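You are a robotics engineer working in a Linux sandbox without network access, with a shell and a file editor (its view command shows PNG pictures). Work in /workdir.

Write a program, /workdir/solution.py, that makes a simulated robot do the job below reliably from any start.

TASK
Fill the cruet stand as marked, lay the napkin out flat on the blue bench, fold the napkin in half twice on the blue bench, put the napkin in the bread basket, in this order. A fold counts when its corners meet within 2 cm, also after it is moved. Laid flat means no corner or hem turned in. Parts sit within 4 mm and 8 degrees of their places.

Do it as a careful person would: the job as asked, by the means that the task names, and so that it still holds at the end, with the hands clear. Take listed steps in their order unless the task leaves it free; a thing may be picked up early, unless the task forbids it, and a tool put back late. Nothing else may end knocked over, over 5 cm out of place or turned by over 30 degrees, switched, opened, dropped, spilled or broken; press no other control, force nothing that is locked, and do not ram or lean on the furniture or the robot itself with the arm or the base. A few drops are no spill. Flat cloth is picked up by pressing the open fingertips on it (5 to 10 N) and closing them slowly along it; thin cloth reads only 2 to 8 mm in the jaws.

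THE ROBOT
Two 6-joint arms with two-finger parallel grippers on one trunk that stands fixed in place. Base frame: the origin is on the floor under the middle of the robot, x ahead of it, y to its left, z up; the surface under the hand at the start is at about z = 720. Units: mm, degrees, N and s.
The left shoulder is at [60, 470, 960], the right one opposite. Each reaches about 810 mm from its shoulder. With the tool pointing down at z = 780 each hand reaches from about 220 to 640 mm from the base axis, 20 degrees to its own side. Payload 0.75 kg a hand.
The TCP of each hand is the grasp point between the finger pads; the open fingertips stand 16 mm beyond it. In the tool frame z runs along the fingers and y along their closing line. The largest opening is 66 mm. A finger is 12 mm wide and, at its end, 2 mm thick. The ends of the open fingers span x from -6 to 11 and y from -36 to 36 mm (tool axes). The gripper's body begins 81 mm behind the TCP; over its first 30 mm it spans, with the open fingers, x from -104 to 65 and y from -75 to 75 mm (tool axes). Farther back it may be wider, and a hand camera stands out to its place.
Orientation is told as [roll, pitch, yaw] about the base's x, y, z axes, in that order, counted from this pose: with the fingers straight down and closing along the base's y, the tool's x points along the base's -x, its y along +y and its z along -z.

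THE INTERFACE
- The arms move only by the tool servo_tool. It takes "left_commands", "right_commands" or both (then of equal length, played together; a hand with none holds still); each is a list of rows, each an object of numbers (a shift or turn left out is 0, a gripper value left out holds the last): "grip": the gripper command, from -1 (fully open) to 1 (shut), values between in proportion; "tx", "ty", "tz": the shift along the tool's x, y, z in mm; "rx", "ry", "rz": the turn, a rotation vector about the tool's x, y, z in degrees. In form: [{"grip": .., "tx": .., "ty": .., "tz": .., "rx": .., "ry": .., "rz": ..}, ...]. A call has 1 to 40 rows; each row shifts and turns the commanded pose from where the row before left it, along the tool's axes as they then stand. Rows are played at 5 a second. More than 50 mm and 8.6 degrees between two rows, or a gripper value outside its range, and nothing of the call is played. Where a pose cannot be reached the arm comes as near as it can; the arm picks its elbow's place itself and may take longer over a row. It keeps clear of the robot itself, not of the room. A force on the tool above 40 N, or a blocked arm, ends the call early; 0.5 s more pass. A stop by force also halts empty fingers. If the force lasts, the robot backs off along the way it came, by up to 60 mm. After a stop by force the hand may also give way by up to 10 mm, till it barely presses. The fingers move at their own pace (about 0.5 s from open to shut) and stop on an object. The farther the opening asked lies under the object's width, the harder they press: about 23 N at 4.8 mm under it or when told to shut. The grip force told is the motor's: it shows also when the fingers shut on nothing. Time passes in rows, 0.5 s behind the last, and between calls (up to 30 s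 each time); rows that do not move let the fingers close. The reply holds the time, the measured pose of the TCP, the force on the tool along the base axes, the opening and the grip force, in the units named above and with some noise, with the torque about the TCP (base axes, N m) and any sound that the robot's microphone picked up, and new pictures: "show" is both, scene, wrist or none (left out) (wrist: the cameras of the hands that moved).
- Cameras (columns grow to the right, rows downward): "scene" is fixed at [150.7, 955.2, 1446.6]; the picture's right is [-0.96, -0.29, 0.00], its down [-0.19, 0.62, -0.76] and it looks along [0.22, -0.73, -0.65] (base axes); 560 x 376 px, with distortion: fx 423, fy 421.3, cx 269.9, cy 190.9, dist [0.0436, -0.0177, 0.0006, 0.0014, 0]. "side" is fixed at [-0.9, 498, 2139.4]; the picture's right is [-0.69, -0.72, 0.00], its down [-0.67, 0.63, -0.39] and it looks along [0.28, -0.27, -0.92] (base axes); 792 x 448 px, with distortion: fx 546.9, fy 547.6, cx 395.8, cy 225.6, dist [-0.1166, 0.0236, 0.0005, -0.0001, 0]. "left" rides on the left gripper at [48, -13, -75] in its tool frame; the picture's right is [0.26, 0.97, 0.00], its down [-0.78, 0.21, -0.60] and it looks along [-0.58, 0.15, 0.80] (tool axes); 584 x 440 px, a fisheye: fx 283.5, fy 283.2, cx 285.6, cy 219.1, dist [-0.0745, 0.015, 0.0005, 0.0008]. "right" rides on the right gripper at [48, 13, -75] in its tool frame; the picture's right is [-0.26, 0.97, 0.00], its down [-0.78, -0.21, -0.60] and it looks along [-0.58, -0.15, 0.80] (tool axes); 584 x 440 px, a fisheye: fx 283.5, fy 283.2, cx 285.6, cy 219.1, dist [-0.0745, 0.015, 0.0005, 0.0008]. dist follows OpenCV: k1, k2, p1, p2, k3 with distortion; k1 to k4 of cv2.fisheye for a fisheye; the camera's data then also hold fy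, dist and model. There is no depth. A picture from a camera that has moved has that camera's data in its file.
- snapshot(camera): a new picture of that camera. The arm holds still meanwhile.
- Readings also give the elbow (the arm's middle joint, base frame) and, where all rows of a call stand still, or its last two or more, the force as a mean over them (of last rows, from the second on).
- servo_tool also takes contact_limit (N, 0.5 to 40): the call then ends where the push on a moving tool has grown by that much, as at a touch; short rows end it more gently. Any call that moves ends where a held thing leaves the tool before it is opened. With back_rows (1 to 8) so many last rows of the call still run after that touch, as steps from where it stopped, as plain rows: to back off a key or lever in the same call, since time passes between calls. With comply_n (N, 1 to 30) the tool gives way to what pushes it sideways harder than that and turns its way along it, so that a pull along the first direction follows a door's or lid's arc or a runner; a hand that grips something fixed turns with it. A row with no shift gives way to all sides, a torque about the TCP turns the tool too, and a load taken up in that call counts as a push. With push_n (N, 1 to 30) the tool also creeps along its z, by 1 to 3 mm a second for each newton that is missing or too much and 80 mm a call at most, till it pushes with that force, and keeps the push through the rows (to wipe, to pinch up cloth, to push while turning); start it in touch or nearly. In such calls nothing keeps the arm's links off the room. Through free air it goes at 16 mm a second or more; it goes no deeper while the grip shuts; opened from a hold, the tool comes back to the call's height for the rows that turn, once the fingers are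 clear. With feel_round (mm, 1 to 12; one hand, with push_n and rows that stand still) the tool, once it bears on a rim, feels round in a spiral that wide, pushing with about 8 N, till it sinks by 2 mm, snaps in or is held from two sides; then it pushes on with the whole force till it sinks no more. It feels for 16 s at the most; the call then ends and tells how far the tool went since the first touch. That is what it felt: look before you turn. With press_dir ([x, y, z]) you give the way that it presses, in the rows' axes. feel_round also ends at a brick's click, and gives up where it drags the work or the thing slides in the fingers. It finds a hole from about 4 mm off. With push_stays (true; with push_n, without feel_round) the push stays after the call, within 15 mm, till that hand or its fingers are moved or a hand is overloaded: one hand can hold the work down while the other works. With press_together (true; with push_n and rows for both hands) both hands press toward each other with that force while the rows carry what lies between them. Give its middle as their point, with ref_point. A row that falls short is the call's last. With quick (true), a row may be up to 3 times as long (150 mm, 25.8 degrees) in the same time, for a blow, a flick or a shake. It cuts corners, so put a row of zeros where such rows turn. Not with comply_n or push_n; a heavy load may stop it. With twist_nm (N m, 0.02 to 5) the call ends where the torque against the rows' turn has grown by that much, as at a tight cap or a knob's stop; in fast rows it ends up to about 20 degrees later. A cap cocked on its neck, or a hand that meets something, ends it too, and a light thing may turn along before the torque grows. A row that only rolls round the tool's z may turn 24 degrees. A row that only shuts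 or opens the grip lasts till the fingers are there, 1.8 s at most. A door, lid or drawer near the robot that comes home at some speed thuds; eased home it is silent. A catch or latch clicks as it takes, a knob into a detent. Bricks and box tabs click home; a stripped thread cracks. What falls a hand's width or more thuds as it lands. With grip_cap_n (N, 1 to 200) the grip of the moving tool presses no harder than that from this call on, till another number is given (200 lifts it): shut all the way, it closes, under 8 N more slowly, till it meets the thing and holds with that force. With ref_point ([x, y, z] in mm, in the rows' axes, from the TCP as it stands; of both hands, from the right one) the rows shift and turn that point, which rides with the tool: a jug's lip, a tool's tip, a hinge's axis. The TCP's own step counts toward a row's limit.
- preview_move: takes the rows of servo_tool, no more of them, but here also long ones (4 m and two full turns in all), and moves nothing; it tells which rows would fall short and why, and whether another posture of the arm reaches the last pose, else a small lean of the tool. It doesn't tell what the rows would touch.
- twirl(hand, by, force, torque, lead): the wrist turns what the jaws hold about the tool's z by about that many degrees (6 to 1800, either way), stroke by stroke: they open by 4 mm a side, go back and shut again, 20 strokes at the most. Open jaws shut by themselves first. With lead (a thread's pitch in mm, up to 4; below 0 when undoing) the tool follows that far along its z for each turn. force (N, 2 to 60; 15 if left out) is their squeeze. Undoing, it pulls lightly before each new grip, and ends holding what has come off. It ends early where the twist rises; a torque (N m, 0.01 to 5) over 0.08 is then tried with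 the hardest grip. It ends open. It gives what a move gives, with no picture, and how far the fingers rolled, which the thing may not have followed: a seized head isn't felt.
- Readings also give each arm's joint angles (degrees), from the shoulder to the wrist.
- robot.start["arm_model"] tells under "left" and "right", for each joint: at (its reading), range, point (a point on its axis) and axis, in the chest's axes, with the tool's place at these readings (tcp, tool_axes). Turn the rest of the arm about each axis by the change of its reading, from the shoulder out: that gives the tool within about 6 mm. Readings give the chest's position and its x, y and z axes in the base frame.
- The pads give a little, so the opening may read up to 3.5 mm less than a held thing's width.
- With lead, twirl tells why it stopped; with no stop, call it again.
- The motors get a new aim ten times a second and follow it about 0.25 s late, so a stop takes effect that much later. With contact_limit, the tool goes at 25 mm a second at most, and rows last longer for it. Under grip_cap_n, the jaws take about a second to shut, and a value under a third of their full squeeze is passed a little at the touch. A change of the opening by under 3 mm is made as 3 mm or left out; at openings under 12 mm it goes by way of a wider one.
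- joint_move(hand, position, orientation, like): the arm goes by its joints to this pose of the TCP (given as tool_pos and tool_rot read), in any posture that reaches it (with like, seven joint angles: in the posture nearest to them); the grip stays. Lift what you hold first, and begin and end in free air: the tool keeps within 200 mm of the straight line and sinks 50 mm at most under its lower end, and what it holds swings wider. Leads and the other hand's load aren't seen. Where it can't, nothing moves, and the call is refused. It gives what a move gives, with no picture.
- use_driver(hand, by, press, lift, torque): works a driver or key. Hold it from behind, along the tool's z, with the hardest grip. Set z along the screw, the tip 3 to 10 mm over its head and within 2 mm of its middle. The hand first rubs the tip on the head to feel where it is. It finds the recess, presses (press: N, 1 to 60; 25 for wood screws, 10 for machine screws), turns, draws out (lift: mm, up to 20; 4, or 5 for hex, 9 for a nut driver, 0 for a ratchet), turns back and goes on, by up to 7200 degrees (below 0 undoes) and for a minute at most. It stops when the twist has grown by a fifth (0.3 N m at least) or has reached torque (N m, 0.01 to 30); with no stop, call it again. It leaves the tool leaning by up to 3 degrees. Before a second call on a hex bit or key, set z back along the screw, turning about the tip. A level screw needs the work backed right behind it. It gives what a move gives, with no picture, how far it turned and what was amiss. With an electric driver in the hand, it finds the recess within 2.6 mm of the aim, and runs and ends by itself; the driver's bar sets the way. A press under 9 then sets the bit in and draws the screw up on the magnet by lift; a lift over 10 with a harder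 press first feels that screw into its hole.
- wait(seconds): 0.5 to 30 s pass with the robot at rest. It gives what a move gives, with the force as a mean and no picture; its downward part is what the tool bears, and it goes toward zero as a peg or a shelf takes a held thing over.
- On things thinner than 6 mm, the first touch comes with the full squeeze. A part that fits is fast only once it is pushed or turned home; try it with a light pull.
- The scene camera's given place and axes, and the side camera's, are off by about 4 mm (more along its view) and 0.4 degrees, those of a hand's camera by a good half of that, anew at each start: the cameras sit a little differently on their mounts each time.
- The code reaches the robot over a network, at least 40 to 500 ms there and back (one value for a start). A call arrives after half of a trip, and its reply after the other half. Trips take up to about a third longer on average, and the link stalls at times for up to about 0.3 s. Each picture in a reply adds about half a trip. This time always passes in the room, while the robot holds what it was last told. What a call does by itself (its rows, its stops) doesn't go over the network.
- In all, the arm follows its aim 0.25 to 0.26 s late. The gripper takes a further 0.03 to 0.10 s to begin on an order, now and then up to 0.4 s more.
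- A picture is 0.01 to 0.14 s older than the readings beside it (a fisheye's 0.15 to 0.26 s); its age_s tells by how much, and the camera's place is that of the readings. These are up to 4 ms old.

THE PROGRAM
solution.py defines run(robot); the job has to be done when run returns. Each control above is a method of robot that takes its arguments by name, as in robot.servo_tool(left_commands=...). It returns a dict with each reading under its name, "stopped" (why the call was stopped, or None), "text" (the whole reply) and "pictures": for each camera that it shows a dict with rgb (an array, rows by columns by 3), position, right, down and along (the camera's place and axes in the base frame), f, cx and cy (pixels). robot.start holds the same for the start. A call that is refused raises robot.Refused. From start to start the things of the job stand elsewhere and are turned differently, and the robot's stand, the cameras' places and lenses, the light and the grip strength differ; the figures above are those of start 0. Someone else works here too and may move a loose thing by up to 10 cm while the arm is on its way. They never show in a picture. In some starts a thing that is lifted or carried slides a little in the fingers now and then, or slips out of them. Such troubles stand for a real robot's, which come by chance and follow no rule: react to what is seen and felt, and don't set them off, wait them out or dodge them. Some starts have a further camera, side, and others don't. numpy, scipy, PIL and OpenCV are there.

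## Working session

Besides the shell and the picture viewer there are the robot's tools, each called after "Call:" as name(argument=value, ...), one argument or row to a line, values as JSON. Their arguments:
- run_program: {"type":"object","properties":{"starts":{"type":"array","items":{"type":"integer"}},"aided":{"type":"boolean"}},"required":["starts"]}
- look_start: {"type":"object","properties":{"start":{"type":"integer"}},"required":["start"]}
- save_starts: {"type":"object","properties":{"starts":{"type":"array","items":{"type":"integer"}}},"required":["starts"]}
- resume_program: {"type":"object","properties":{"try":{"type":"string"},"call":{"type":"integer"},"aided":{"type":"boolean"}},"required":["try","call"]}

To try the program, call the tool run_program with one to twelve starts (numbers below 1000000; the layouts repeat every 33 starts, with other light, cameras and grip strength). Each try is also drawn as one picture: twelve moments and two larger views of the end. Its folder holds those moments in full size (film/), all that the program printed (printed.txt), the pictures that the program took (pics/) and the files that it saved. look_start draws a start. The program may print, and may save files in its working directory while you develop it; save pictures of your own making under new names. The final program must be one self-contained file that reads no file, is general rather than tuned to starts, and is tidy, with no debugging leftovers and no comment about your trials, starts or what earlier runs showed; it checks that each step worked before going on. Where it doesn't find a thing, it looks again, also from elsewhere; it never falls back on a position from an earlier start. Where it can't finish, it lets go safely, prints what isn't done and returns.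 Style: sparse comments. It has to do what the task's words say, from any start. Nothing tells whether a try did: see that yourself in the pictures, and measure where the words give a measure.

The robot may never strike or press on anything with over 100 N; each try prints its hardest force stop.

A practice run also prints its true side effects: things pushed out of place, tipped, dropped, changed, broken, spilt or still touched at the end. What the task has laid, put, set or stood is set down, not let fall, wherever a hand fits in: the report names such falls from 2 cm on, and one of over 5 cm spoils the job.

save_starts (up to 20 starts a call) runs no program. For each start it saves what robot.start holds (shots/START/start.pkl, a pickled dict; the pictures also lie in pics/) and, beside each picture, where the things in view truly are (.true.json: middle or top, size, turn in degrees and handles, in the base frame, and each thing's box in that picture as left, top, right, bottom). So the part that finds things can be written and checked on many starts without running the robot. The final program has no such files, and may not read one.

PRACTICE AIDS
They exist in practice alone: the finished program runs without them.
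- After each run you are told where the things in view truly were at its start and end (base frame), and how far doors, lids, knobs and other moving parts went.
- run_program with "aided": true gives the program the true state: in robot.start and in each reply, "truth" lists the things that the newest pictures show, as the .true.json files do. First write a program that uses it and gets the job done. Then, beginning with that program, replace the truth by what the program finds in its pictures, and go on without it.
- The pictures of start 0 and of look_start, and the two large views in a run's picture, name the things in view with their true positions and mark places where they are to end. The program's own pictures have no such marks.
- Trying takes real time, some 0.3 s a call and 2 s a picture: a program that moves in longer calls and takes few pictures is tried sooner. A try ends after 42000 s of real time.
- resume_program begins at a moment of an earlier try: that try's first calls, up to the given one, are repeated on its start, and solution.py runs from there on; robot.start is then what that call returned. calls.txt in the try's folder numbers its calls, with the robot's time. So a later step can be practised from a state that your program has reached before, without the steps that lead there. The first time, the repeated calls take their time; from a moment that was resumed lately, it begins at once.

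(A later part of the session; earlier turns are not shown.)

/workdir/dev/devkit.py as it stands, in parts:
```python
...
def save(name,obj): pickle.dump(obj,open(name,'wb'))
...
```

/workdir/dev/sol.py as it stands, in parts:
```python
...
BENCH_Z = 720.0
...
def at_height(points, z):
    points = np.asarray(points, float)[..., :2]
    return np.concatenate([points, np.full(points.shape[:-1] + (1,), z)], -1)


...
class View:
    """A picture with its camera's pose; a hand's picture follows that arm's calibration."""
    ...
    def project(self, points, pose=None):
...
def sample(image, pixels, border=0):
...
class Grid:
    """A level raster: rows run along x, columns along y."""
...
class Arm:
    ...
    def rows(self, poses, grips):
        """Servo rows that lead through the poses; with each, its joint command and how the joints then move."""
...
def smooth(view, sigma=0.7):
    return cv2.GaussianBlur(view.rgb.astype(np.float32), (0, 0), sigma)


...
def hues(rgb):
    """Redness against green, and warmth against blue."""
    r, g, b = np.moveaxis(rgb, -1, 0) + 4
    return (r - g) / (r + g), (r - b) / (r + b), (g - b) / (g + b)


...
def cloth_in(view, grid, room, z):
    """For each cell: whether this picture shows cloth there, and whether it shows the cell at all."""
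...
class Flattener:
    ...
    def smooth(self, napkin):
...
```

```bash
cd /workdir/dev; ls ../runs/157_start80 | head -50; ls ../runs/157_start80/pics | tail -30; tail -30 ../runs/157_start80/out.txt; cat x_a3.py | head -80
```

```text
args16.pkl
args17.pkl
args52.pkl
args53.pkl
args55.pkl
args56.pkl
args58.pkl
args59.pkl
args76.pkl
args77.pkl
args79.pkl
calls.txt
ck_1073.8_fold2.18.pkl
ck_1085.3_look.19.pkl
ck_1129.3_look.20.pkl
ck_1182.5_look.21.pkl
ck_1234.2_look.22.pkl
ck_1292.6_look.23.pkl
ck_1345.9_look.24.pkl
ck_1395.2_look.25.pkl
ck_1441.2_look.26.pkl
ck_1494.4_look.27.pkl
ck_1545.1_look.28.pkl
ck_1591.5_look.29.pkl
ck_1643.0_look.30.pkl
ck_1692.6_look.31.pkl
ck_1743.8_look.32.pkl
ck_1784.8_look.33.pkl
ck_1839.3_look.34.pkl
ck_1894.3_look.35.pkl
ck_1937.0_look.36.pkl
ck_1985.1_look.37.pkl
ck_2034.7_look.38.pkl
ck_2074.1_look.39.pkl
ck_2120.5_look.40.pkl
ck_2145.3_look.41.pkl
ck_2197.0_look.42.pkl
ck_2215.3_look.43.pkl
ck_2266.6_look.45.pkl
ck_2312.5_look.46.pkl
ck_2414.6_fold1.51.pkl
ck_2557.1_fold1.54.pkl
ck_2701.1_fold1.57.pkl
ck_2728.1_look.60.pkl
ck_2777.1_look.61.pkl
ck_2828.2_look.62.pkl
ck_2876.6_look.63.pkl
ck_2926.8_look.64.pkl
ck_2979.2_look.66.pkl
ck_3005.4_look.67.pkl
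809_right.json
809_right.png
815_left.json
815_left.png
816_right.json
816_right.png
840_left.json
840_left.png
841_right.json
841_right.png
871_left.json
871_left.png
872_right.json
872_right.png
902_left.json
902_left.png
903_right.json
903_right.png
931_left.json
931_left.png
932_right.json
932_right.png
963_left.json
963_left.png
964_right.json
964_right.png
994_left.json
994_left.png
995_right.json
995_right.png
left -1.0765347629319209
corner [ 0.5 -0.5]
corner [7.5 0.5]
tips [array([0.8, 2.2, 0.8]), array([-0.6,  2.3,  3.3])]
3316 pic78 fold2
   seen 0.263 [166. 168. 174. 170.]  [4. 7. 2. 2.] [5. 2.] [15, 21, 10, 14] 
sides [166.2 168.3 173.5 170.1] 0.26304866850321396
pic79 near
layers [582.3 -80.2] (np.float32(0.7114845), array([10.2, 11. ]))
covered [579.9 -82. ] [582.3 -80.2]
JUDGE [[10.2, 11.0], [12.2, 11.0], [0.0, 2.4], [1.7, 10.2]] 15.0
facing -0.0044555664
3368 pic80 turned
   seen 0.265 [171. 168. 171. 171.]  [4. 4. 9. 3.] [6. 2.] [17, 19, 21, 14] 
facing 85.18940734863281
[-2.2, 0.5, 0.2] [-1.4, 0.3, 2.0] [-1.1, 0.3, 1.7] [-2.0, 1.1, 0.2] [-1.5, 0.9, 0.2] [-1.2, 0.6, 0.9] [-0.9, -0.1, 0.0] [0.1, -1.8, -0.1] [-2.0, 0.3, -0.0] clamp 2.1 [83.9 22.5 15.7]
3400 pic81 turned
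   seen 0.260 [173. 164. 169. 168.]  [1. 4. 8. 4.] [5. 4.] [14, 19, 18, 14] 
[-0.2, -0.5, 1.5] [0.1, -0.2, 2.7] [-0.3, 0.5, 0.6] [0.0, 0.4, 0.5] [1.6, -0.0, 0.4] [2.3, -1.9, 0.2] [2.8, -1.7, 0.0] [3.8, -2.4, 0.2] [0.9, 0.2, 0.4] clamp 2.1 [96.7 24.7 16.7]
3433 pic82 turned
   seen 0.257 [172. 164. 169. 165.]  [2. 3. 7. 3.] [5. 5.] [15, 19, 19, 14] 
[1.8, 0.8, 0.5] [1.6, 1.6, 1.7] [1.2, 1.7, 1.3] [2.5, 1.2, 0.2] [3.7, -1.1, 0.3] [4.6, -1.6, 0.0] [4.6, -1.2, 0.3] [4.0, -0.1, 0.3] [3.7, 0.2, 0.2] clamp 2.1 [72.3 23.6 15.9]
3469 pic83 stowed
   seen 0.246 [167. 178. 160. 156.]  [13. 14.  5.  2.] [12.  9.] [16, 22, 18, 11] 
sides [166.5 178.5 159.9 155.9] 0.2459228650137741
mishap the layers have slid apart
3479 pic84 look
   seen 0.124 [110. 146.  75. 169.]  [12. 16.  6. 10.] [11.  5.] [47, 31, 12, 18] 
draw 11.4 [  0.1 167.3]
Stopped: dev time. Not done: spreading and folding the napkin and putting it in the basket; putting the stand and the basket back.
from x_a2 import *
def hooks(D,tags=('arched','slid','clamped','lifted','over','laid')):
    def debug(tag,scoops=()):
        if tag in tags:
            V=[D.g.look(a) for a in D.g.arms]; ks=[copy.copy(s) for s in scoops]
            for k in ks: k.arm=copy.copy(k.arm)
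            keepview('near%02d.pkl'%D.k,*V,tag=tag,oc=D.say('pic%d %s'%(D.k,tag)),scoops=ks); D.put(np.hstack([(255*(v.rgb/255.)**.7).astype(np.uint8) for v in V]),tag)
        else: D.say(tag)
    D.K.debug=debug
def second(robot,stow=False):
    D=Dev(robot); hooks(D); N=D.H.see('fold1'); ok=D.K.fold_over(N); N=D.H.see('fold2' if ok else 'fold1')
    if ok and stow: print(D.J.stow(N)[1])
```

```bash
cd /workdir/dev; cat parts/70_cloth.py
```

```text
# ---------------------------------------------------------------- handling the napkin

BITE = 45.0
INSET = 15.5
HANG = 285.0
HEM = 15.0
BACK, DRAG = 16.0, 24.0
FLIP_SPIN = 45.0
RIDGE, RIDGE_FORCE = 38.0, 10
CURL = 9.0  # a tip that stands up more than this gets tucked in by the first fold
HINGE = 15.0  # how far inside its corner a curled tip stands
PATIENCE = 6000.0  # seconds after which the napkin is not laid out again
DRIFT = 4.0  # how far the fingertips creep toward the robot as they are pressed down


class Hold:
    """A pinch at a point; its fingers close along a heading, which leads into the cloth."""

    def __init__(self, arm, point, inward, yaw, pitch, width=BITE):
        self.arm, self.point, self.inward = arm, np.asarray(point, float), inward
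        self.yaw, self.pitch, self.width = yaw, pitch, width
        self.spin, self.last_pitch = 0, pitch
        self.shut = self.point + width / 2 * toward(inward)

    def pose(self, xy, height=0, spin=0, pitch=None):
        yaw = self.yaw + spin
        axes = tool_axes([0, self.pitch if pitch is None else pitch, yaw])
        return tipped(at_height(xy, TOUCH_Z + height), axes, yaw)

    def carried(self, xy, height, spin=0, pitch=None):
        return leaned(self.arm, self.pose(xy, height, spin, pitch))


class Hands:
    def __init__(self, rig, survey):
        self.rig, self.survey, self.room = rig, survey, survey.room
        self.width, self.chance = BITE, np.random.default_rng(0)

    def look(self, target):
        arms = self.rig.arms
        self.rig.travel({arm: [within_reach(arm, raised(arm.goal, max(0, 930 - arm.goal[2])), 3),
                               self.survey.overview(arm, target)] for arm in arms}, 220, {arm: -1 for arm in arms})
        return [self.rig.look(arm) for arm in arms]

    def see(self, tag="look"):
        for target in ([430.0, 0], [400.0, -150], [400.0, 150]):
            napkin = Napkin(self.look(np.array(target)), self.room)
            if napkin.area > 0.08 * SIDE ** 2:
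                self.debug(tag, napkin)
                return napkin
        raise Unfinished("the napkin was not found")

    def stereo_poses(self, arm, point):
        radial = heading(point - arm.shoulder[:2])
        aside = np.r_[85 * toward(radial + 90), 0, 0, 0, 0]
        for distance, slant in itertools.product(range(200, 400, 25), (5, 15, -5, 25, 35)):
            pose = viewpoint(arm, at_height(point, BENCH_Z), radial, slant, distance)
            if all(in_reach(arm, pose + way * aside, 6) and self.room.clearance(arm, pose + way * aside, 66) > 20
                   for way in (-1, 0, 1)):
                return pose - aside, pose + aside
        raise Mishap("the napkin could not be seen from near")

    def see_near(self, arm, point, z=BENCH_Z + 3):
        first, second = self.stereo_poses(arm, point)
        view = self.survey.see(arm, first)
        self.rig.travel({arm: [second]}, 220)
        near = Napkin([view, self.rig.look(arm)], self.room, z)
        self.debug("near", None, (near.views, point))
        if not near.area:
            raise Mishap("the napkin's corner was not found")
        return near

    def inspect(self, napkin, index, signs, z=BENCH_Z + 4):
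        """Looks from near at a corner of the folded napkin; returns it, and how far the top layer stands back."""
        corner, after, _, before = np.roll(napkin.upright, -index, 0)
        axes = unit(np.array([after, before]) - corner)
        self.debug("args", None, (corner, axes, signs, z))
        return self.see_near(self.rig.right, corner + 14 * axes.sum(0), z).layers(corner, axes, signs)

    def curl_of(self, napkin, index):
        tip, inward, _ = napkin.tips[index]
        arm = self.rig.left if tip[1] > napkin.middle[1] else self.rig.right
        self.survey.park(self.rig.other(arm))
        curl = self.see_near(arm, tip + 20 * inward).curl(tip, inward)
        print("curl", tip, round(curl, 1))
        return curl

    def level_pitches(self, arm, xy, yaw, width):
        """The tilts at which both fingertips can be set on a point, the least first."""
        for pitch in sorted(range(-48, 49, 6), key=abs):
            pose = tipped(at_height(xy, TOUCH_Z), tool_axes([0, pitch, yaw]), yaw)
            if in_reach(arm, pose, 4) and self.room.clearance(arm, pose, width) > 5:
                yield pitch

    def laying_pitch(self, hold, xy, width):
        return next(self.level_pitches(hold.arm, xy, hold.yaw + hold.spin, width), None)

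    def holds(self, arm, point, inward, width=BITE, leeway=(0,), tilts=1):
        """Possible pinches at a point, with their costs, the cheapest first."""
        radial, found = heading(point - arm.shoulder[:2]), []
        for off, flip in itertools.product(leeway, (0, 180)):
            yaw = radial + wrap(inward + off - 90 + flip - radial)
            for pitch in itertools.islice(self.level_pitches(arm, point, yaw, width), tilts):
                cost = abs(off) + 0.7 * abs(pitch) + 0.1 * abs(yaw - radial)
                found.append((cost, Hold(arm, point, inward + off, yaw, pitch, width)))
        return sorted(found, key=lambda entry: entry[0])

    def pairs(self, options):
        """Pinches for both hands that leave each other room."""
        for pair in sorted(itertools.product(*options), key=lambda pair: pair[0][0] + pair[1][0]):
            holds = [hold for _, hold in pair]
            if between_hands(self.rig.arms, [hold.pose(hold.point) for hold in holds], holds[0].width) > 30:
                yield holds

    def touch_down(self, poses, force=7):
        """Lowers the fingertips till both bear on what is under them; returns the goals that keep them so."""
        pushes = {arm: arm.give(-(force[arm] if isinstance(force, dict) else force) * UP) for arm in poses}
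        goals = {arm: pose + pushes[arm] for arm, pose in poses.items()}
        for _ in range(6):
            self.rig.move({arm: [goal] for arm, goal in goals.items()}, 40, pressing=True)
            done = True
            for arm, pose in poses.items():
                now = arm.pose()
                held, roll = now[2] - goals[arm][2], pose[3] - now[3]
                if held < -0.6 * pushes[arm][2]:
                    goals[arm][2], done = now[2] + pushes[arm][2], False
                if abs(roll) > 0.2:
                    goals[arm][3], done = goals[arm][3] + roll, False
            if done:
                break
        return goals

    def work_jaws(self, goals, inward, width, draw=0):
        """Shuts or opens the jaws on the bench; the finger that lies toward inward stands still, or draws back."""
        travel = max(abs(width - arm.width) for arm in goals)
        done = np.r_[np.linspace(0, 1, int(travel / 4.5) + 2)[1:], 1, 1]
        paths, grips = {}, {}
        for arm, goal in goals.items():
            closing = tool_axes(goal[3:])[:, 1]
            shift = closing * (closing[:2] @ inward[arm]) * ((arm.width - width) / 2 - draw)
            paths[arm] = goal + done[:, None] * np.r_[shift, 0, 0, 0]
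            grips[arm] = arm.grip + done * (grip_for(width) - arm.grip)
        self.rig.play(paths, grips, pressing=True)

    def unload(self, arms):
        self.rig.play({arm: [raised(arm.pose(), rise) for rise in (-2, 1, 1, 1, 3)] for arm in arms}, pressing=True)

    def lift_off(self, arms):
        self.unload(arms)
        self.rig.travel({arm: [within_reach(arm, raised(arm.pose(), 70), 3)] for arm in arms})

    def approach(self, poses, width):
        rig = self.rig
        rig.travel({arm: [within_reach(arm, raised(pose, 180) + [0, 40 * arm.side, 0, 0, 0, 0], 4), raised(pose, 60)]
                    for arm, pose in poses.items()}, 220, {arm: grip_for(width) for arm in poses})
        rig.travel({arm: [raised(pose, 12)] for arm, pose in poses.items()}, 90)

    def bite(self, poses, inward, force):
        """Presses the open fingertips on the cloth and gathers it between them; returns the hands that got none."""
        self.rig.settle(list(poses), 1.5, 3)
        self.work_jaws(self.touch_down(poses, force), inward, 0)
        self.unload(poses)
        print("pinch", [(arm.width, tip_of(arm.pose()).round(1)) for arm in poses])
        return [arm for arm in poses if arm.width < 0.6]

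    def fits(self, holds, route, width=4):
        arms = [hold.arm for hold in holds]
        return all(all(in_reach(arm, pose, 3) and self.room.clearance(arm, pose, width) > 4
                       for arm, pose in zip(arms, poses))
                   and (len(arms) == 1 or between_hands(arms, poses, width) > 22) for poses in route)

    def carry(self, holds, route, speed=150, **options):
        stopped = self.rig.move({hold.arm: poses for hold, poses in zip(holds, zip(*route))}, speed, **options)
        if stopped or min(hold.arm.width for hold in holds) < 0.6:
            print("lost", stopped, [hold.arm.width for hold in holds])
            raise Mishap("the napkin could not be carried")

    def put_down(self):
        """Lowers whatever cloth is still held to the bench and lets go."""
        rig = self.rig
        holding = [arm for arm in rig.arms if arm.grip > 0 and arm.width > 0.6]
        for arm in rig.arms:
            if arm not in holding:
                rig.unwind(arm, self.survey.parking(arm))
                self.survey.go(arm, self.survey.parking(arm), 66)
        routes = {}
        for arm in holding:
            tip = tip_of(arm.pose())
            xy = tip[:2] if len(holding) == 2 or tip[2] < TOUCH_Z + 80 else np.array([400, 110 * arm.side])
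            routes[arm] = [leaning(arm, at_height(np.maximum(xy, (290, -999)), z), arm.goal[5])
                           for z in (tip[2], TOUCH_Z + 25)]
        if routes:
            rig.move(routes, 120)
            rig.set_grip({arm: grip_for(40) for arm in holding})
            rig.travel({arm: [within_reach(arm, raised(arm.pose(), 70), 3)] for arm in holding})

    def bar(self, holds, middle, span, height, across=90, share=1):
        """Poses for both hands with their fingertips on a level line, by that share turned for laying."""
        return [hold.carried(np.asarray(middle) + hold.arm.side * span / 2 * toward(across), height, share * hold.spin,
                             hold.pitch + share * (hold.last_pitch - hold.pitch)) for hold in holds]

    def lay_route(self, holds, span, way, flip):
        """From hanging to lying; it drags the hem a little where it first touches."""
        bar = lambda x, height: self.bar(holds, [x, 0], span, height)
        lasts = range(int(min(590, self.room.ledge[0] - 75)), 500, -15) if way > 0 else range(285, 340, 10)
        for last in lasts:
            pitches = [self.laying_pitch(hold, [last, hold.arm.side * span / 2], 25) for hold in holds]
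            if None in pitches:
                continue
            for hold, pitch in zip(holds, pitches):
                hold.last_pitch = pitch
            for first in range(215, 260, 15) if way > 0 else range(int(min(660, self.room.ledge[0] - 25)), 540, -15):
                route = [bar(first, HANG + 15), bar(first + way * 70, HANG - 28),
                         bar(last - way * (DRAG + 10 * flip), 30)]
                if self.fits(holds, route):
                    return route
        return None

    def land(self, holds, poses, way=0):
        """Sets the pinched tips down moving backward, so that they trail outward, and unrolls the pinch."""
        rig = self.rig
        inward = {hold.arm: toward(hold.inward + hold.spin) for hold in holds}
        back = lambda hold, pose, by, height: hold.pose(tip_of(pose)[:2] + by * inward[hold.arm], height, hold.spin,
                                                        hold.last_pitch)
        rig.settle(list(inward), 3, 2)
        self.carry(holds, [[back(hold, pose, by, height) for hold, pose in zip(holds, poses)]
                           for by, height in ((2, 18), (BACK, 3))], 40, pressing=True)
        goals = self.touch_down({hold.arm: back(hold, pose, BACK, 0) for hold, pose in zip(holds, poses)}, 4)
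        self.debug("landed")
        self.work_jaws(goals, inward, min(holds[0].width + 4, 66), BACK)
        if way:
            rig.move({arm: [arm.goal + [way * (DRAG + 3), 0, 0, 0, 0, 0]] for arm in inward}, 50, pressing=True)
        self.lift_off(inward)

    def take(self, holds):
        floor = lambda point: (BASKET_FLOOR - BENCH_Z) * self.room.in_basket(point)
        poses = {hold.arm: hold.pose(hold.point, floor(hold.point)) for hold in holds}
        inward, width = {hold.arm: toward(hold.inward) for hold in holds}, holds[0].width
        self.approach(poses, width)
        self.debug("hover")
        again = {arm: poses[arm] + np.r_[4 * inward[arm], 0, 0, 0, 0] for arm in self.bite(poses, inward, 7)}
        if again:
            self.rig.travel({arm: [raised(pose, 30)] for arm, pose in again.items()}, 90)
            self.rig.travel({arm: [raised(pose, 12)] for arm, pose in again.items()}, 25,
                            dict.fromkeys(again, grip_for(width)))
            if self.bite(again, inward, 10):
                self.work_jaws(self.touch_down(poses, 4), inward, width)
                self.lift_off(poses)
                raise Mishap("the napkin could not be pinched")

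    def corner_holds(self, arm, corner, count=6):
        point = corner.tip + (INSET + self.width / 2) * toward(corner.inward)
        return self.holds(arm, point, corner.inward, self.width, (0, 15, -15, 30, -30, 45, -45))[:count]

    def plan_spread(self, corners, body, flip):
        arms = self.rig.arms
        way = 1 if wrap(heading(body - corners[1].tip) - heading(corners[0].tip - corners[1].tip)) > 0 else -1
        for holds in itertools.islice(self.pairs(list(map(self.corner_holds, arms, corners))), 8):
            for hold, corner in zip(holds, corners):
                hold.spin = wrap(90 + 90 * way + hold.arm.side * way * (FLIP_SPIN if flip else 45) - corner.inward)
            if not self.lay_route(holds, 250, -way if flip else way, flip):
                continue
            line, middle = holds[0].shut - holds[1].shut, (holds[0].shut + holds[1].shut) / 2
            route = [self.bar(holds, middle + f * ([420, 0] - middle), norm(line) - 6 * f, 60 + 280 * f,
                              heading(line) + f * wrap(90 - heading(line)), f) for f in np.linspace(0, 1, 5)]
            if self.fits(holds, route):
                return holds, route, -way if flip else way, flip
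        return None

    def stretch(self, holds, span):
        arms = self.rig.arms
        for want in np.arange(span + 6, 345, 12):
            self.carry(holds, [self.bar(holds, [420, 0], want, 340)], 60, pressing=True)
            span = norm(tip_of(arms[0].pose()) - tip_of(arms[1].pose()))
            if want - span > 5:
                break
        print("span", span.round(), [arm.width for arm in arms])
        return span - 2

    def spread(self, holds, route, way, flip):
        """Lifts the napkin by two tips, draws it taut between them and lays it out."""
< truncated lines 284-388 >
        rig = self.rig
        options = {arm: self.touches(arm, points) for arm, points in tracks.items()}
        if not all(options.values()):
            return False
        routes = {arm: found[0][1] for arm, found in options.items()}
        offsets = self.bear_down({arm: route[0] for arm, route in routes.items()}, force)
        starts = {arm: tip_of(arm.pose()) - tip_of(route[0]) for arm, route in routes.items()}
        rig.move({arm: route[1:] + offsets[arm] for arm, route in routes.items()}, 50, pressing=True)
        for _ in range(2):
            lags = {arm: (tip_of(route[-1]) + starts[arm] - tip_of(arm.pose()))[:2] for arm, route in routes.items()}
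            print("lags", list(lags.values()))
            if max(map(norm, lags.values())) > 2:
                rig.move({arm: [arm.goal + np.r_[np.clip(lags[arm], -5, 5), 0, 0, 0, 0]] for arm in routes},
                         50, pressing=True)
        self.lift_off(routes)
        return True

    def free(self, middle, across, length, depth, margin=3):
        """Whether a rectangle of bench is clear; its length runs along across."""
        local = box_surface((-length / 2, length / 2), (-depth / 2, depth / 2), (0, 0), 20)
        points = local @ about_z(across).T + at_height(middle, BENCH_Z + 10)
        return self.room.gap(points).min() > margin and points[:, 0].min() > self.room.front

    def fold_route(self, holds, end, across, ahead, drag):
        """Lifts a ridge till both halves hang, and lays them down behind it."""
        line, middle = holds[0].point - holds[1].point, (holds[0].point + holds[1].point) / 2
        span, hang = norm(line), SIDE / 2 - holds[0].width / 2
        start = end - (hang + drag) * ahead
        if not self.free((start + end) / 2 + 10 * ahead, across, span + 2 * HEM, hang + drag + 20):
            return None
        for hold in holds:
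            hold.spin = across - heading(line)
        bar = lambda at, height, share=1: self.bar(holds, at, span, height, across - (1 - share) * holds[0].spin, share)
        route = [bar(middle, 50, 0), bar(middle, hang + 45, 0)]
        route += [bar(middle + f * (start - middle), hang + 45, f) for f in (0.25, 0.5, 0.75, 1)]
        route += [bar(start, hang + 18), bar(start + (drag + 20) * ahead, hang - 25)]
        route += [bar(end - 10 * ahead, 20), bar(end, 8), bar(end + 25 * ahead, 9), bar(end + 25 * ahead, 70)]
        return route if self.fits(holds, route[::-1][:2], 22) and self.fits(holds, route[::-1][2:]) else None

    def plan_fold(self, points, width, places):
        line = heading(points[0] - points[1])
        options = [self.holds(arm, point, line + 90, width, tilts=9) for arm, point in zip(self.rig.arms, points)]
        pairs, kinds = [], set()
        for holds in self.pairs(options):
            kind = tuple(round(hold.yaw) for hold in holds)
            if kind not in kinds:
                kinds.add(kind)
                pairs.append(holds)
        for place, holds in itertools.product(places, pairs):
            route = self.fold_route(holds, *place)
            if route:
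                print("fold", place, [(round(h.yaw), h.pitch) for h in holds])
                return holds, route
        return None

    def off_midline(self, arm, sign, gather=0):
        """How far beyond the napkin's midline the checks on both sides show the fingertips' middle to be."""
        view = self.rig.look(arm)
        position, axes = view.tool
        way, shifts = heading(axes[:, 1] * axes[0, 1]), []
        for side in (1, -1):
            along, row = np.meshgrid(side * np.arange(14, 73), np.arange(20))
            local = np.stack([along, arm.side * (10 - 2 * row), 0 * row], -1)
            pixels = view.project(at_height(position + TIP * axes[:, 2] + local @ about_z(way).T, BENCH_Z + 1))
            rgb = sample(smooth(view, 0.5), pixels)
            red, warm, _ = hues(rgb)
            seen = (warm > 0) & (rgb[..., 0] > 60) & (sample(blind(view), pixels, 1) == 0)
            phase = 2 * np.pi * (along[seen] + side * gather) / CHECK
            wave = np.linalg.lstsq(np.c_[np.sin(phase), np.cos(phase), np.eye(20)[row[seen]]], red[seen], rcond=None)[0]
            shifts.append(heading(sign * wave) / 360 * CHECK)
        print("off", gather, np.round(shifts, 1), end=" ")
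        return np.mean(shifts)

    def take_ridge(self, holds, sign):
        """Pinches up the midline; returns by how much the far half comes out longer at each hand."""
        poses = {hold.arm: hold.pose(hold.point) for hold in holds}
        both_ways = dict.fromkeys(poses, np.zeros(2))
        self.approach(poses, holds[0].width)
        for tries in (2, 1, 0):
            self.rig.settle(list(poses), 1.5, 3)
            goals = self.touch_down(poses, RIDGE_FORCE)
            offsets = {arm: self.off_midline(arm, sign) for arm in poses}
            if not tries or max(map(abs, offsets.values())) < 2:
                break
            poses = {arm: pose - np.r_[offsets[arm], 0, 0, 0, 0, 0] for arm, pose in poses.items()}
            self.unload(poses)
            self.rig.travel({arm: [raised(pose, 12)] for arm, pose in poses.items()}, 60)
        self.work_jaws(goals, both_ways, 0)
        self.unload(poses)
        print("pinch", [arm.width for arm in poses])
        overhangs = np.array([-2 * self.off_midline(arm, sign, RIDGE / 2 - 3) for arm in poses])
        print("overhangs", overhangs)
        if np.abs(overhangs).max() > 8 or not all(0.6 < arm.width < 6 for arm in poses):
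            self.work_jaws(self.touch_down(poses, 4), both_ways, RIDGE)
            self.lift_off(poses)
            raise Mishap("the napkin's midline was not caught")
        return overhangs

    def fold(self, holds, route):
        rig, arms = self.rig, self.rig.arms
        self.debug('pinched')
        self.carry(holds, route[:2], 80)
        print([arm.width for arm in arms])
        self.carry(holds, route[2:7], 120)
        rig.settle(arms, 3, 2)
        self.debug("start")
        self.carry(holds, route[7:10], 90)
        self.debug("laid")
        rig.settle(arms, 2, 2)
        rig.set_grip({arm: grip_for(22) for arm in arms}, 2)
        rig.travel(dict(zip(arms, zip(*route[10:]))), 80)

    def first_places(self):
        places = [(abs(side) + 2 * abs(x - 425) + 5 * abs(tilt) - 2 * drag, x, side, tilt, drag)
                  for x in range(405, 456, 5) for side in range(-45, 76, 15) for tilt in (0, -4, 5, 15)
                  for drag in (60, 40, 25)]
        for _, x, side, tilt, drag in sorted(places):
            yield np.array([x, side]) + 60 * toward(90 + tilt), tilt, toward(90 + tilt), drag

    def smooth_out(self, napkin, way):
        """Draws the far hem outward or the near one inward, and its corners apart."""
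        far_left, near_left, near_right, far_right = napkin.upright
        ends = np.array([far_left, far_right] if way > 0 else [near_left, near_right])
        along = unit(ends[0] - ends[1])
        out = way * toward(heading(along) - 90)
        starts = ends - 34 * out - 36 * np.array([along, -along])
        travel = min(35, self.room.ledge[0] - 12 - ends[:, 0].max() if way > 0 else starts[:, 0].min() - 266)
        if travel < 12:
            return False
        apart = np.clip(SIDE + 6 - norm(ends[0] - ends[1]), 0, 30) / 2
        print("smooth", way, round(travel), round(apart))
        return self.stroke({arm: [start, start + travel * out + arm.side * apart * along]
                            for arm, start in zip(self.rig.arms, starts)})

    def unfurl(self, tip, inward, blunt):
        """Pins the cloth behind a turned-in tip with one finger and wipes the tip outward with the other."""
        start = tip + (blunt / 2 + 12) * inward
        options = [entry for arm in self.rig.arms
                   for entry in self.holds(arm, start - 30 * inward, heading(inward), 66, (0, 15, -15), 3)]
        for _, hold in sorted(options, key=lambda entry: entry[0]):
            arm, way = hold.arm, toward(hold.inward)
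            axes = turn(3 * np.cross(UP, np.r_[way, 0])) @ tool_axes(hold.pose(start)[3:])
            pose = tipped(at_height(hold.point + 30 * way, TOUCH_Z), axes, hold.yaw)
            if in_reach(arm, pose, 3):
                print("unfurl", tip.round(), round(blunt), arm.name, hold.pitch, round(hold.inward - heading(inward)))
                self.survey.park(self.rig.other(arm))
                self.approach({arm: pose}, 0)
                self.rig.settle([arm], 1.5, 3)
                self.work_jaws(self.touch_down({arm: pose}, 4), {arm: way}, 66)
                self.lift_off([arm])
                return True
        return False

    def uncurl(self, corner, inward):
        """Takes a tip that stands up by its faces and bends it the other way, against the cloth behind it."""
        point = corner + HINGE * inward
        options = [entry for arm in self.rig.arms for entry in self.holds(arm, point, heading(inward), 40, tilts=3)]
        for lean, (_, hold) in itertools.product((28, 14, 0), sorted(options, key=lambda entry: entry[0])):
            arm, at = hold.arm, lambda *steps: [hold.pose(point + by * inward, height) for by, height in steps]
            axes = turn(lean * np.cross(np.r_[inward, 0], UP)) @ tool_axes([0, hold.pitch, hold.yaw])
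            route = at((20, 40), (90, 70), (150, 45))
            route.append(tipped(at_height(point + 150 * inward, TOUCH_Z + 4), axes, hold.yaw))
            if self.fits([hold], np.array(route)[:, None]):
                print("uncurl", corner.round(), arm.name, hold.pitch, lean)
                self.survey.park(self.rig.other(arm))
                self.approach({arm: hold.pose(point, 14)}, hold.width)
                self.rig.travel({arm: at((0, 1.5))}, 60)
                self.rig.settle([arm], 1, 3)
                self.rig.set_grip({arm: 1}, 5)
                print("width", arm.width, tip_of(arm.pose()))
                self.debug("pinched")
                if arm.width > 0.3:
                    self.rig.move({arm: route}, 80, pressing=True)
                    self.rig.wait(8)
                    self.debug("start")
                    self.rig.travel({arm: route[-2::-1] + at((4, 24))}, 80)
                    self.debug("laid")
                self.rig.set_grip({arm: grip_for(hold.width)}, 3)
                self.lift_off([arm])
                return True
        return False

    def undo(self, tip):
        """Lifts the folded napkin by the top layer of a corner, so that it falls open; returns where it let go."""
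        self.width = 38
        corners = sorted(self.see().corners, key=lambda corner: norm(corner.tip - tip))
        plan = corners and self.plan_trail(corners[0], 0)
        if not plan:
            return ()
        print("trail undo 0 ")
        self.trail(*plan)
        return [tip_of(plan[0][0].arm.goal)[:2]]

    def halve(self, napkin):
        """Folds the napkin to a strip with its far half on top; returns how far that overhangs at each end."""
        for arm in self.rig.arms:
            self.survey.park(arm)
        plan = self.plan_fold(napkin.midline([HEM, HEM + 7], 14) + [DRIFT, 0], RIDGE, self.first_places())
        if plan is None:
            raise Mishap("the napkin could not be carried")
        overhangs = self.take_ridge(plan[0], napkin.weave()[0])
        self.fold(*plan)
        return overhangs


def is_new(point, points):
    return all(norm(point - other) > 60 for other in points)


class Flattener:
    """Works on the napkin till it lies flat; last holds the points where it is not to be taken next."""

    def __init__(self, hands, last):
        self.hands, self.last = hands, last
        self.way, self.slack, self.misses, self.areas, self.flipped = 1, 0, 0, [], False
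        self.strokes, self.wiped, self.passed, self.bent = 0, [], [], []

    def flatten(self):
        while self.hands.rig.reply["time_s"] < PATIENCE:
            napkin = self.hands.see()
            try:
                if self.mend_curl(napkin):
                    continue
                if napkin.is_flat(min(self.slack, 3)):
                    return napkin
                if not (self.wipe(napkin) or self.smooth(napkin)):
                    self.lay_anew(napkin)
            except Mishap:
                self.hands.put_down()
                self.misses, self.areas = self.misses + 1, []
        raise Unfinished("the napkin could not be laid flat")

    def mend_curl(self, napkin):
        """Looks from near at the tips of a nearly flat napkin; tells whether one was curled and had to be worked on."""
        gaps, flat = napkin.tip_gaps, napkin.is_flat(min(self.slack, 3))
        lefts = napkin.frame[:, 1] > napkin.middle[1]
        for index in np.lexsort((-gaps, lefts != lefts[np.argmax(gaps)])) if napkin.is_flat(6) else ():
            corner, inward = napkin.frame[index], napkin.tips[index][1]
            if gaps[index] > 13 or flat and is_new(corner, self.passed):
                curl = self.hands.curl_of(napkin, index)
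                if curl > CURL and is_new(corner, self.bent):
                    self.bent.append(corner)
                    if self.hands.uncurl(corner, inward):
                        return True
                if curl > CURL + 3 + 1.5 * self.slack:
                    self.last = [other for other in napkin.frame if abs(other[0] - corner[0]) > SIDE / 2]
                    self.lay_anew(napkin)
                    return True
                self.passed.append(corner)
        return False

    def wipe(self, napkin):
        fresh = [tuck for tuck in napkin.tucks(26, 85) if is_new(tuck[0], self.wiped)]
        self.wiped += [point for point, _, _ in fresh]
        return any([self.hands.unfurl(*tuck) for tuck in fresh])

    def smooth(self, napkin):
        if self.strokes > 2 or not napkin.is_open():
            return False
        first = -self.way if self.strokes else np.sign(self.last[0][0] - napkin.middle[0]) if self.last else 1
        self.strokes += 1
        for self.way in (first, -first):
            if self.hands.smooth_out(napkin, self.way):
                return True
        return False

    def lay_anew(self, napkin):
        hands, areas = self.hands, self.areas
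        under = [point for point, _, _ in napkin.tucks(BLUNT, 90) if napkin.area > 0.92 * SIDE ** 2]
        areas.append(napkin.area / SIDE ** 2)
        stuck = len(areas) > 2 and areas[-1] < min(0.7, areas[-3] + 0.1)
        hands.width = (BITE, 66, 56)[self.misses % 3]
        self.strokes, self.wiped, self.passed, self.bent = 0, [], [], []
        self.slack += napkin.is_flat(6)
        shun = 2.0 if (under or self.flipped) and areas[-1] > 0.7 else 0.3
        self.last = hands.open_out(napkin, under or self.last, shun, bool(under),
                                   stuck * hands.chance.choice((90, -90)), 0.3 * stuck + 0.3 * (self.misses // 2))
        self.misses, self.areas, self.flipped = 0, [] if stuck else areas, bool(under)
```

```bash
cd /workdir/dev; cat x_a2.py | head -90; sed -n 1,120p parts/10_base.py; cat ../runs/157_start80/pics/799_left.json
```

```text
from x_f import *
def shot(D,tag,*arms):
    V=[D.g.look(a) for a in arms or D.g.arms]; keepview('near%02d.pkl'%D.k,*V,tag=tag,oc=D.say(tag)); D.put(np.hstack([(255*(v.rgb/255.)**.7).astype(np.uint8) for v in V]),tag)
def probe(robot,last=52,force=10,along=49,inside=25,slope=52,gape=28):
    D=Dev(robot); g,S,H,K=D.g,D.S,D.H,D.K; previews(g)
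    N=H.see('fold1'); fl,nl,nr,fr=N.upright; s=Scoop(g.right,nr,fr-nr,N.middle,6); c=Scoop(g.left,nl,fl-nl,N.middle); arm=g.left
    ends={c:Scoop(g.left,fl,nl-fl,N.middle),s:Scoop(g.right,fr,nr-fr,N.middle,6)}
    print('reach',g.right.posture(s.pose(56,0,0,gape)),g.right.posture(ends[s].pose(49,20,10,0,FLIP,43)))
    pose=sloped(arm,s.point(along,inside,6),heading(-s.inward),slope,-90); place=along+(66-last)/2
    g.travel({g.right:[s.pose(place,-70,200,0,-45,46),s.pose(place,-24,65,0,-45,46),s.pose(place,-20,20,gape)],arm:[raised(pose,180),raised(pose,60),raised(pose,20)]},200,{g.right:grip_for(gape),arm:-1})
    g.travel({arm:[raised(pose,8)]},60); g.settle([arm],1.5,3); H.touch_down({arm:pose},force); D.say('down')
    H.work_jaws({arm:arm.goal},{arm:s.along},last); print(arm.width,tip_of(arm.pose()),s.point(place,inside,0)); shot(D,'arched')
    K.together([s],lambda s:[s.pose(place,-16,5,gape)],100); g.settle([s.arm],1.5,3)
    K.together([s],lambda s:[s.pose(place,-16,-4,gape)],20,pressing=True); floor=s.height(); print('floor',floor)
    for i,h in ENTRY:
        K.together([s],lambda s:[s.pose(place,i,floor+h,gape)],40,pressing=True); x=WHY_(g.reply)
        if x: print(i,x)
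    shot(D,'under')
    K.together([s],lambda s:[s.pose(place,DEEP,floor+8,gape)],40); K.jaws([s],lambda s,w:s.pose(place,DEEP,floor+8,w),gape,0); print('clamp',s.arm.width,tip_of(s.arm.pose()),s.point(place,DEEP,8)); shot(D,'clamped')
    H.work_jaws({arm:arm.goal},{arm:np.zeros(2)},66); H.lift_off([arm]); shot(D,'let')
    K.together([c],lambda s:[s.pose(along+4,-14,80,0,-45,46)],150,GAPE); K.slide_in({c:along+4}); K.clamp([c],along); D.ck('held')
    K.together(ends,lambda s:[s.pose(along+23,DEEP,68)],70); shot(D,'lifted'); print([K.left_behind(k) for k in ends])
    sol.FROM_END=along; sol.LANDED=(along-3,19,30)
    K.together(ends,lambda s:[K.arc(s,ends[s],share) for share in np.linspace(0,1,13)[3:]],110); g.settle(g.arms,2,3); shot(D,'over')
    over=lambda s,i,h,w:s.pose(along-3,i,h,w,FLIP,SLOPE+5); e,f=ends.values()
    K.together([e,f],lambda s:[over(s,19,22 if s is e else 12,0)],60); shot(D,'laid')
    K.jaws([e],lambda s,w:over(s,19,22,w),0,30); K.together([e],lambda s:[over(s,-14,24,30),over(s,-25,70,30)],60); D.say('left off')
    K.jaws([f],lambda s,w:over(s,19,12,w),0,30); K.together([f],lambda s:[over(s,-14,12,30),over(s,-25,70,30)],60); shot(D,'right off')
    K.withdraw([e,f],FLIP); H.see('fold2')
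"""Fills the cruet stand, spreads the napkin, folds it twice and lays it in the bread basket."""
import contextlib
import functools
import itertools
import re

import cv2
import numpy as np
from scipy import ndimage
from scipy.optimize import least_squares
from scipy.spatial import cKDTree
from scipy.spatial.transform import Rotation

BENCH_Z = 720.0
UP = np.array([0.0, 0.0, 1.0])
SOFTNESS = np.array([0.33, 0.2, 0.15, 0.4, 0.4, 0.4])  # degrees a newton metre
TOOL_DOWN = np.diag([-1.0, 1.0, -1.0])


class Unfinished(Exception):
    """The job cannot be carried on."""


class Mishap(Exception):
    """A move went wrong; the step can be begun again."""


# ---------------------------------------------------------------- geometry

def turn(vector):
    return Rotation.from_rotvec(np.radians(vector)).as_matrix()


def turn_of(matrix):
    return np.degrees(Rotation.from_matrix(matrix).as_rotvec())


def about_z(angle):
    c, s = np.cos(np.radians(angle)), np.sin(np.radians(angle))
    return np.array([[c, -s, 0], [s, c, 0], [0, 0, 1.0]])


def about_y(angle):
    c, s = np.cos(np.radians(angle)), np.sin(np.radians(angle))
    return np.array([[c, 0, s], [0, 1.0, 0], [-s, 0, c]])


def tool_axes(angles):
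    roll, pitch, yaw = angles
    c, s = np.cos(np.radians(roll)), np.sin(np.radians(roll))
    return about_z(yaw) @ about_y(pitch) @ np.array([[1.0, 0, 0], [0, c, -s], [0, s, c]]) @ TOOL_DOWN


def tool_angles(axes):
    return Rotation.from_matrix(axes @ TOOL_DOWN).as_euler("xyz", degrees=True)


def wrap(angle):
    return (angle + 180) % 360 - 180


def norm(vector):
    return np.linalg.norm(vector, axis=-1)


def unit(vector):
    vector = np.asarray(vector, float)
    return vector / (norm(vector)[..., None] + 1e-12)


def heading(vector):
    return np.degrees(np.arctan2(vector[1], vector[0]))


def toward(angle):
    return np.array([np.cos(np.radians(angle)), np.sin(np.radians(angle))])


def at_height(points, z):
    points = np.asarray(points, float)[..., :2]
    return np.concatenate([points, np.full(points.shape[:-1] + (1,), z)], -1)


def raised(pose, height):
    return np.asarray(pose, float) + [0, 0, height, 0, 0, 0]


# ---------------------------------------------------------------- cameras

class View:
    """A picture with its camera's pose; a hand's picture follows that arm's calibration."""

    def __init__(self, picture, arm=None):
        self.rgb = np.asarray(picture["rgb"])
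        self.focal = np.array([picture["f"], picture.get("fy", picture["f"])], float)
        self.middle = np.array([picture["cx"], picture["cy"]], float)
        self.dist = np.array(picture.get("dist", np.zeros(5)), float)
        self.fisheye = picture.get("model") == "fisheye"
        axes = np.array([picture["right"], picture["down"], picture["along"]], float).T
        self.told = np.array(picture["position"], float), Rotation.from_matrix(axes).as_matrix()
        self.arm = arm
        self.position, self.axes = self.told
        if arm:
            self.joints, self.width = arm.joints.copy(), arm.width
            self.told_tool = arm.forward(self.joints)
            self.update()

    def pose_with(self, errors):
        p0, r0 = self.told_tool
        p1, r1 = self.arm.frame(self.joints, errors)
        return (p1 + r1 @ (r0.T @ (self.told[0] - p0) + errors[6:9]),
                r1 @ turn(errors[9:12]) @ r0.T @ self.told[1])

    def update(self):
        if self.arm:
            self.position, self.axes = self.pose_with(self.arm.errors)
            self.tool = self.arm.frame(self.joints)
        return self

    def project(self, points, pose=None):
{"position": [279.3, 160.5, 1161.2], "right": [0.5573, 0.8255, -0.089], "down": [0.596, -0.3231, 0.7351], "along": [0.578, -0.4627, -0.6721], "f": 283.5, "cx": 285.6, "cy": 219.1, "fy": 283.2, "dist": [-0.0745, 0.015, 0.0005, 0.0008], "model": "fisheye", "age_s": 0.2}
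```

```bash
cd /workdir/dev; cat > p1.py <<'E'
import sol,pickle,json,sys
from sol import *
from PIL import Image
R='../runs/157_start80/'
d=pickle.load(open(R+'look18.pkl','rb')); room=d['room']
def load(n):
    j=json.load(open(R+'pics/'+n+'.json')); j['rgb']=np.array(Image.open(R+'pics/'+n+'.png').convert('RGB')); return View(j)
import os
print([f for f in sorted(os.listdir(R+'pics')) if f[:3] in('799','800','804','805','808','809') and f.endswith('png')])
V=list(d['views'])
grid=Grid((150,-560),(780,480),1.0); rows=[]
for v in V:
    c,s,red=cloth_in(v,grid,room,BENCH_Z+3)
    rgb=sample(smooth(v,.5),v.project(at_height(grid.points,BENCH_Z+3))); red,warm,yellow=hues(rgb)
    checks=s&(red>0.24)&(yellow<0.4*red)&(rgb[...,0]>45)
    print(checks.sum(),c.sum())
    im=rgb.astype(np.uint8).copy(); im[~s]//=3
    g=lambda a,lo,hi:np.repeat(np.clip((a-lo)/(hi-lo)*255,0,255).astype(np.uint8)[...,None],3,2)
    m=np.stack([checks*255,c*255,0*c],-1).astype(np.uint8)
    rows.append(np.hstack([x[::-1,::-1][100:550,250:750] for x in (im,g(red,-.1,.4),g(warm,-.4,.5),m)]))
Image.fromarray(np.vstack(rows)).save('o.png')
E
python3 -W ignore p1.py
```

```text
['799_left.png', '800_right.png', '804_left.png', '805_right.png', '808_left.png', '809_right.png']
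956 23118
4676 28153
```

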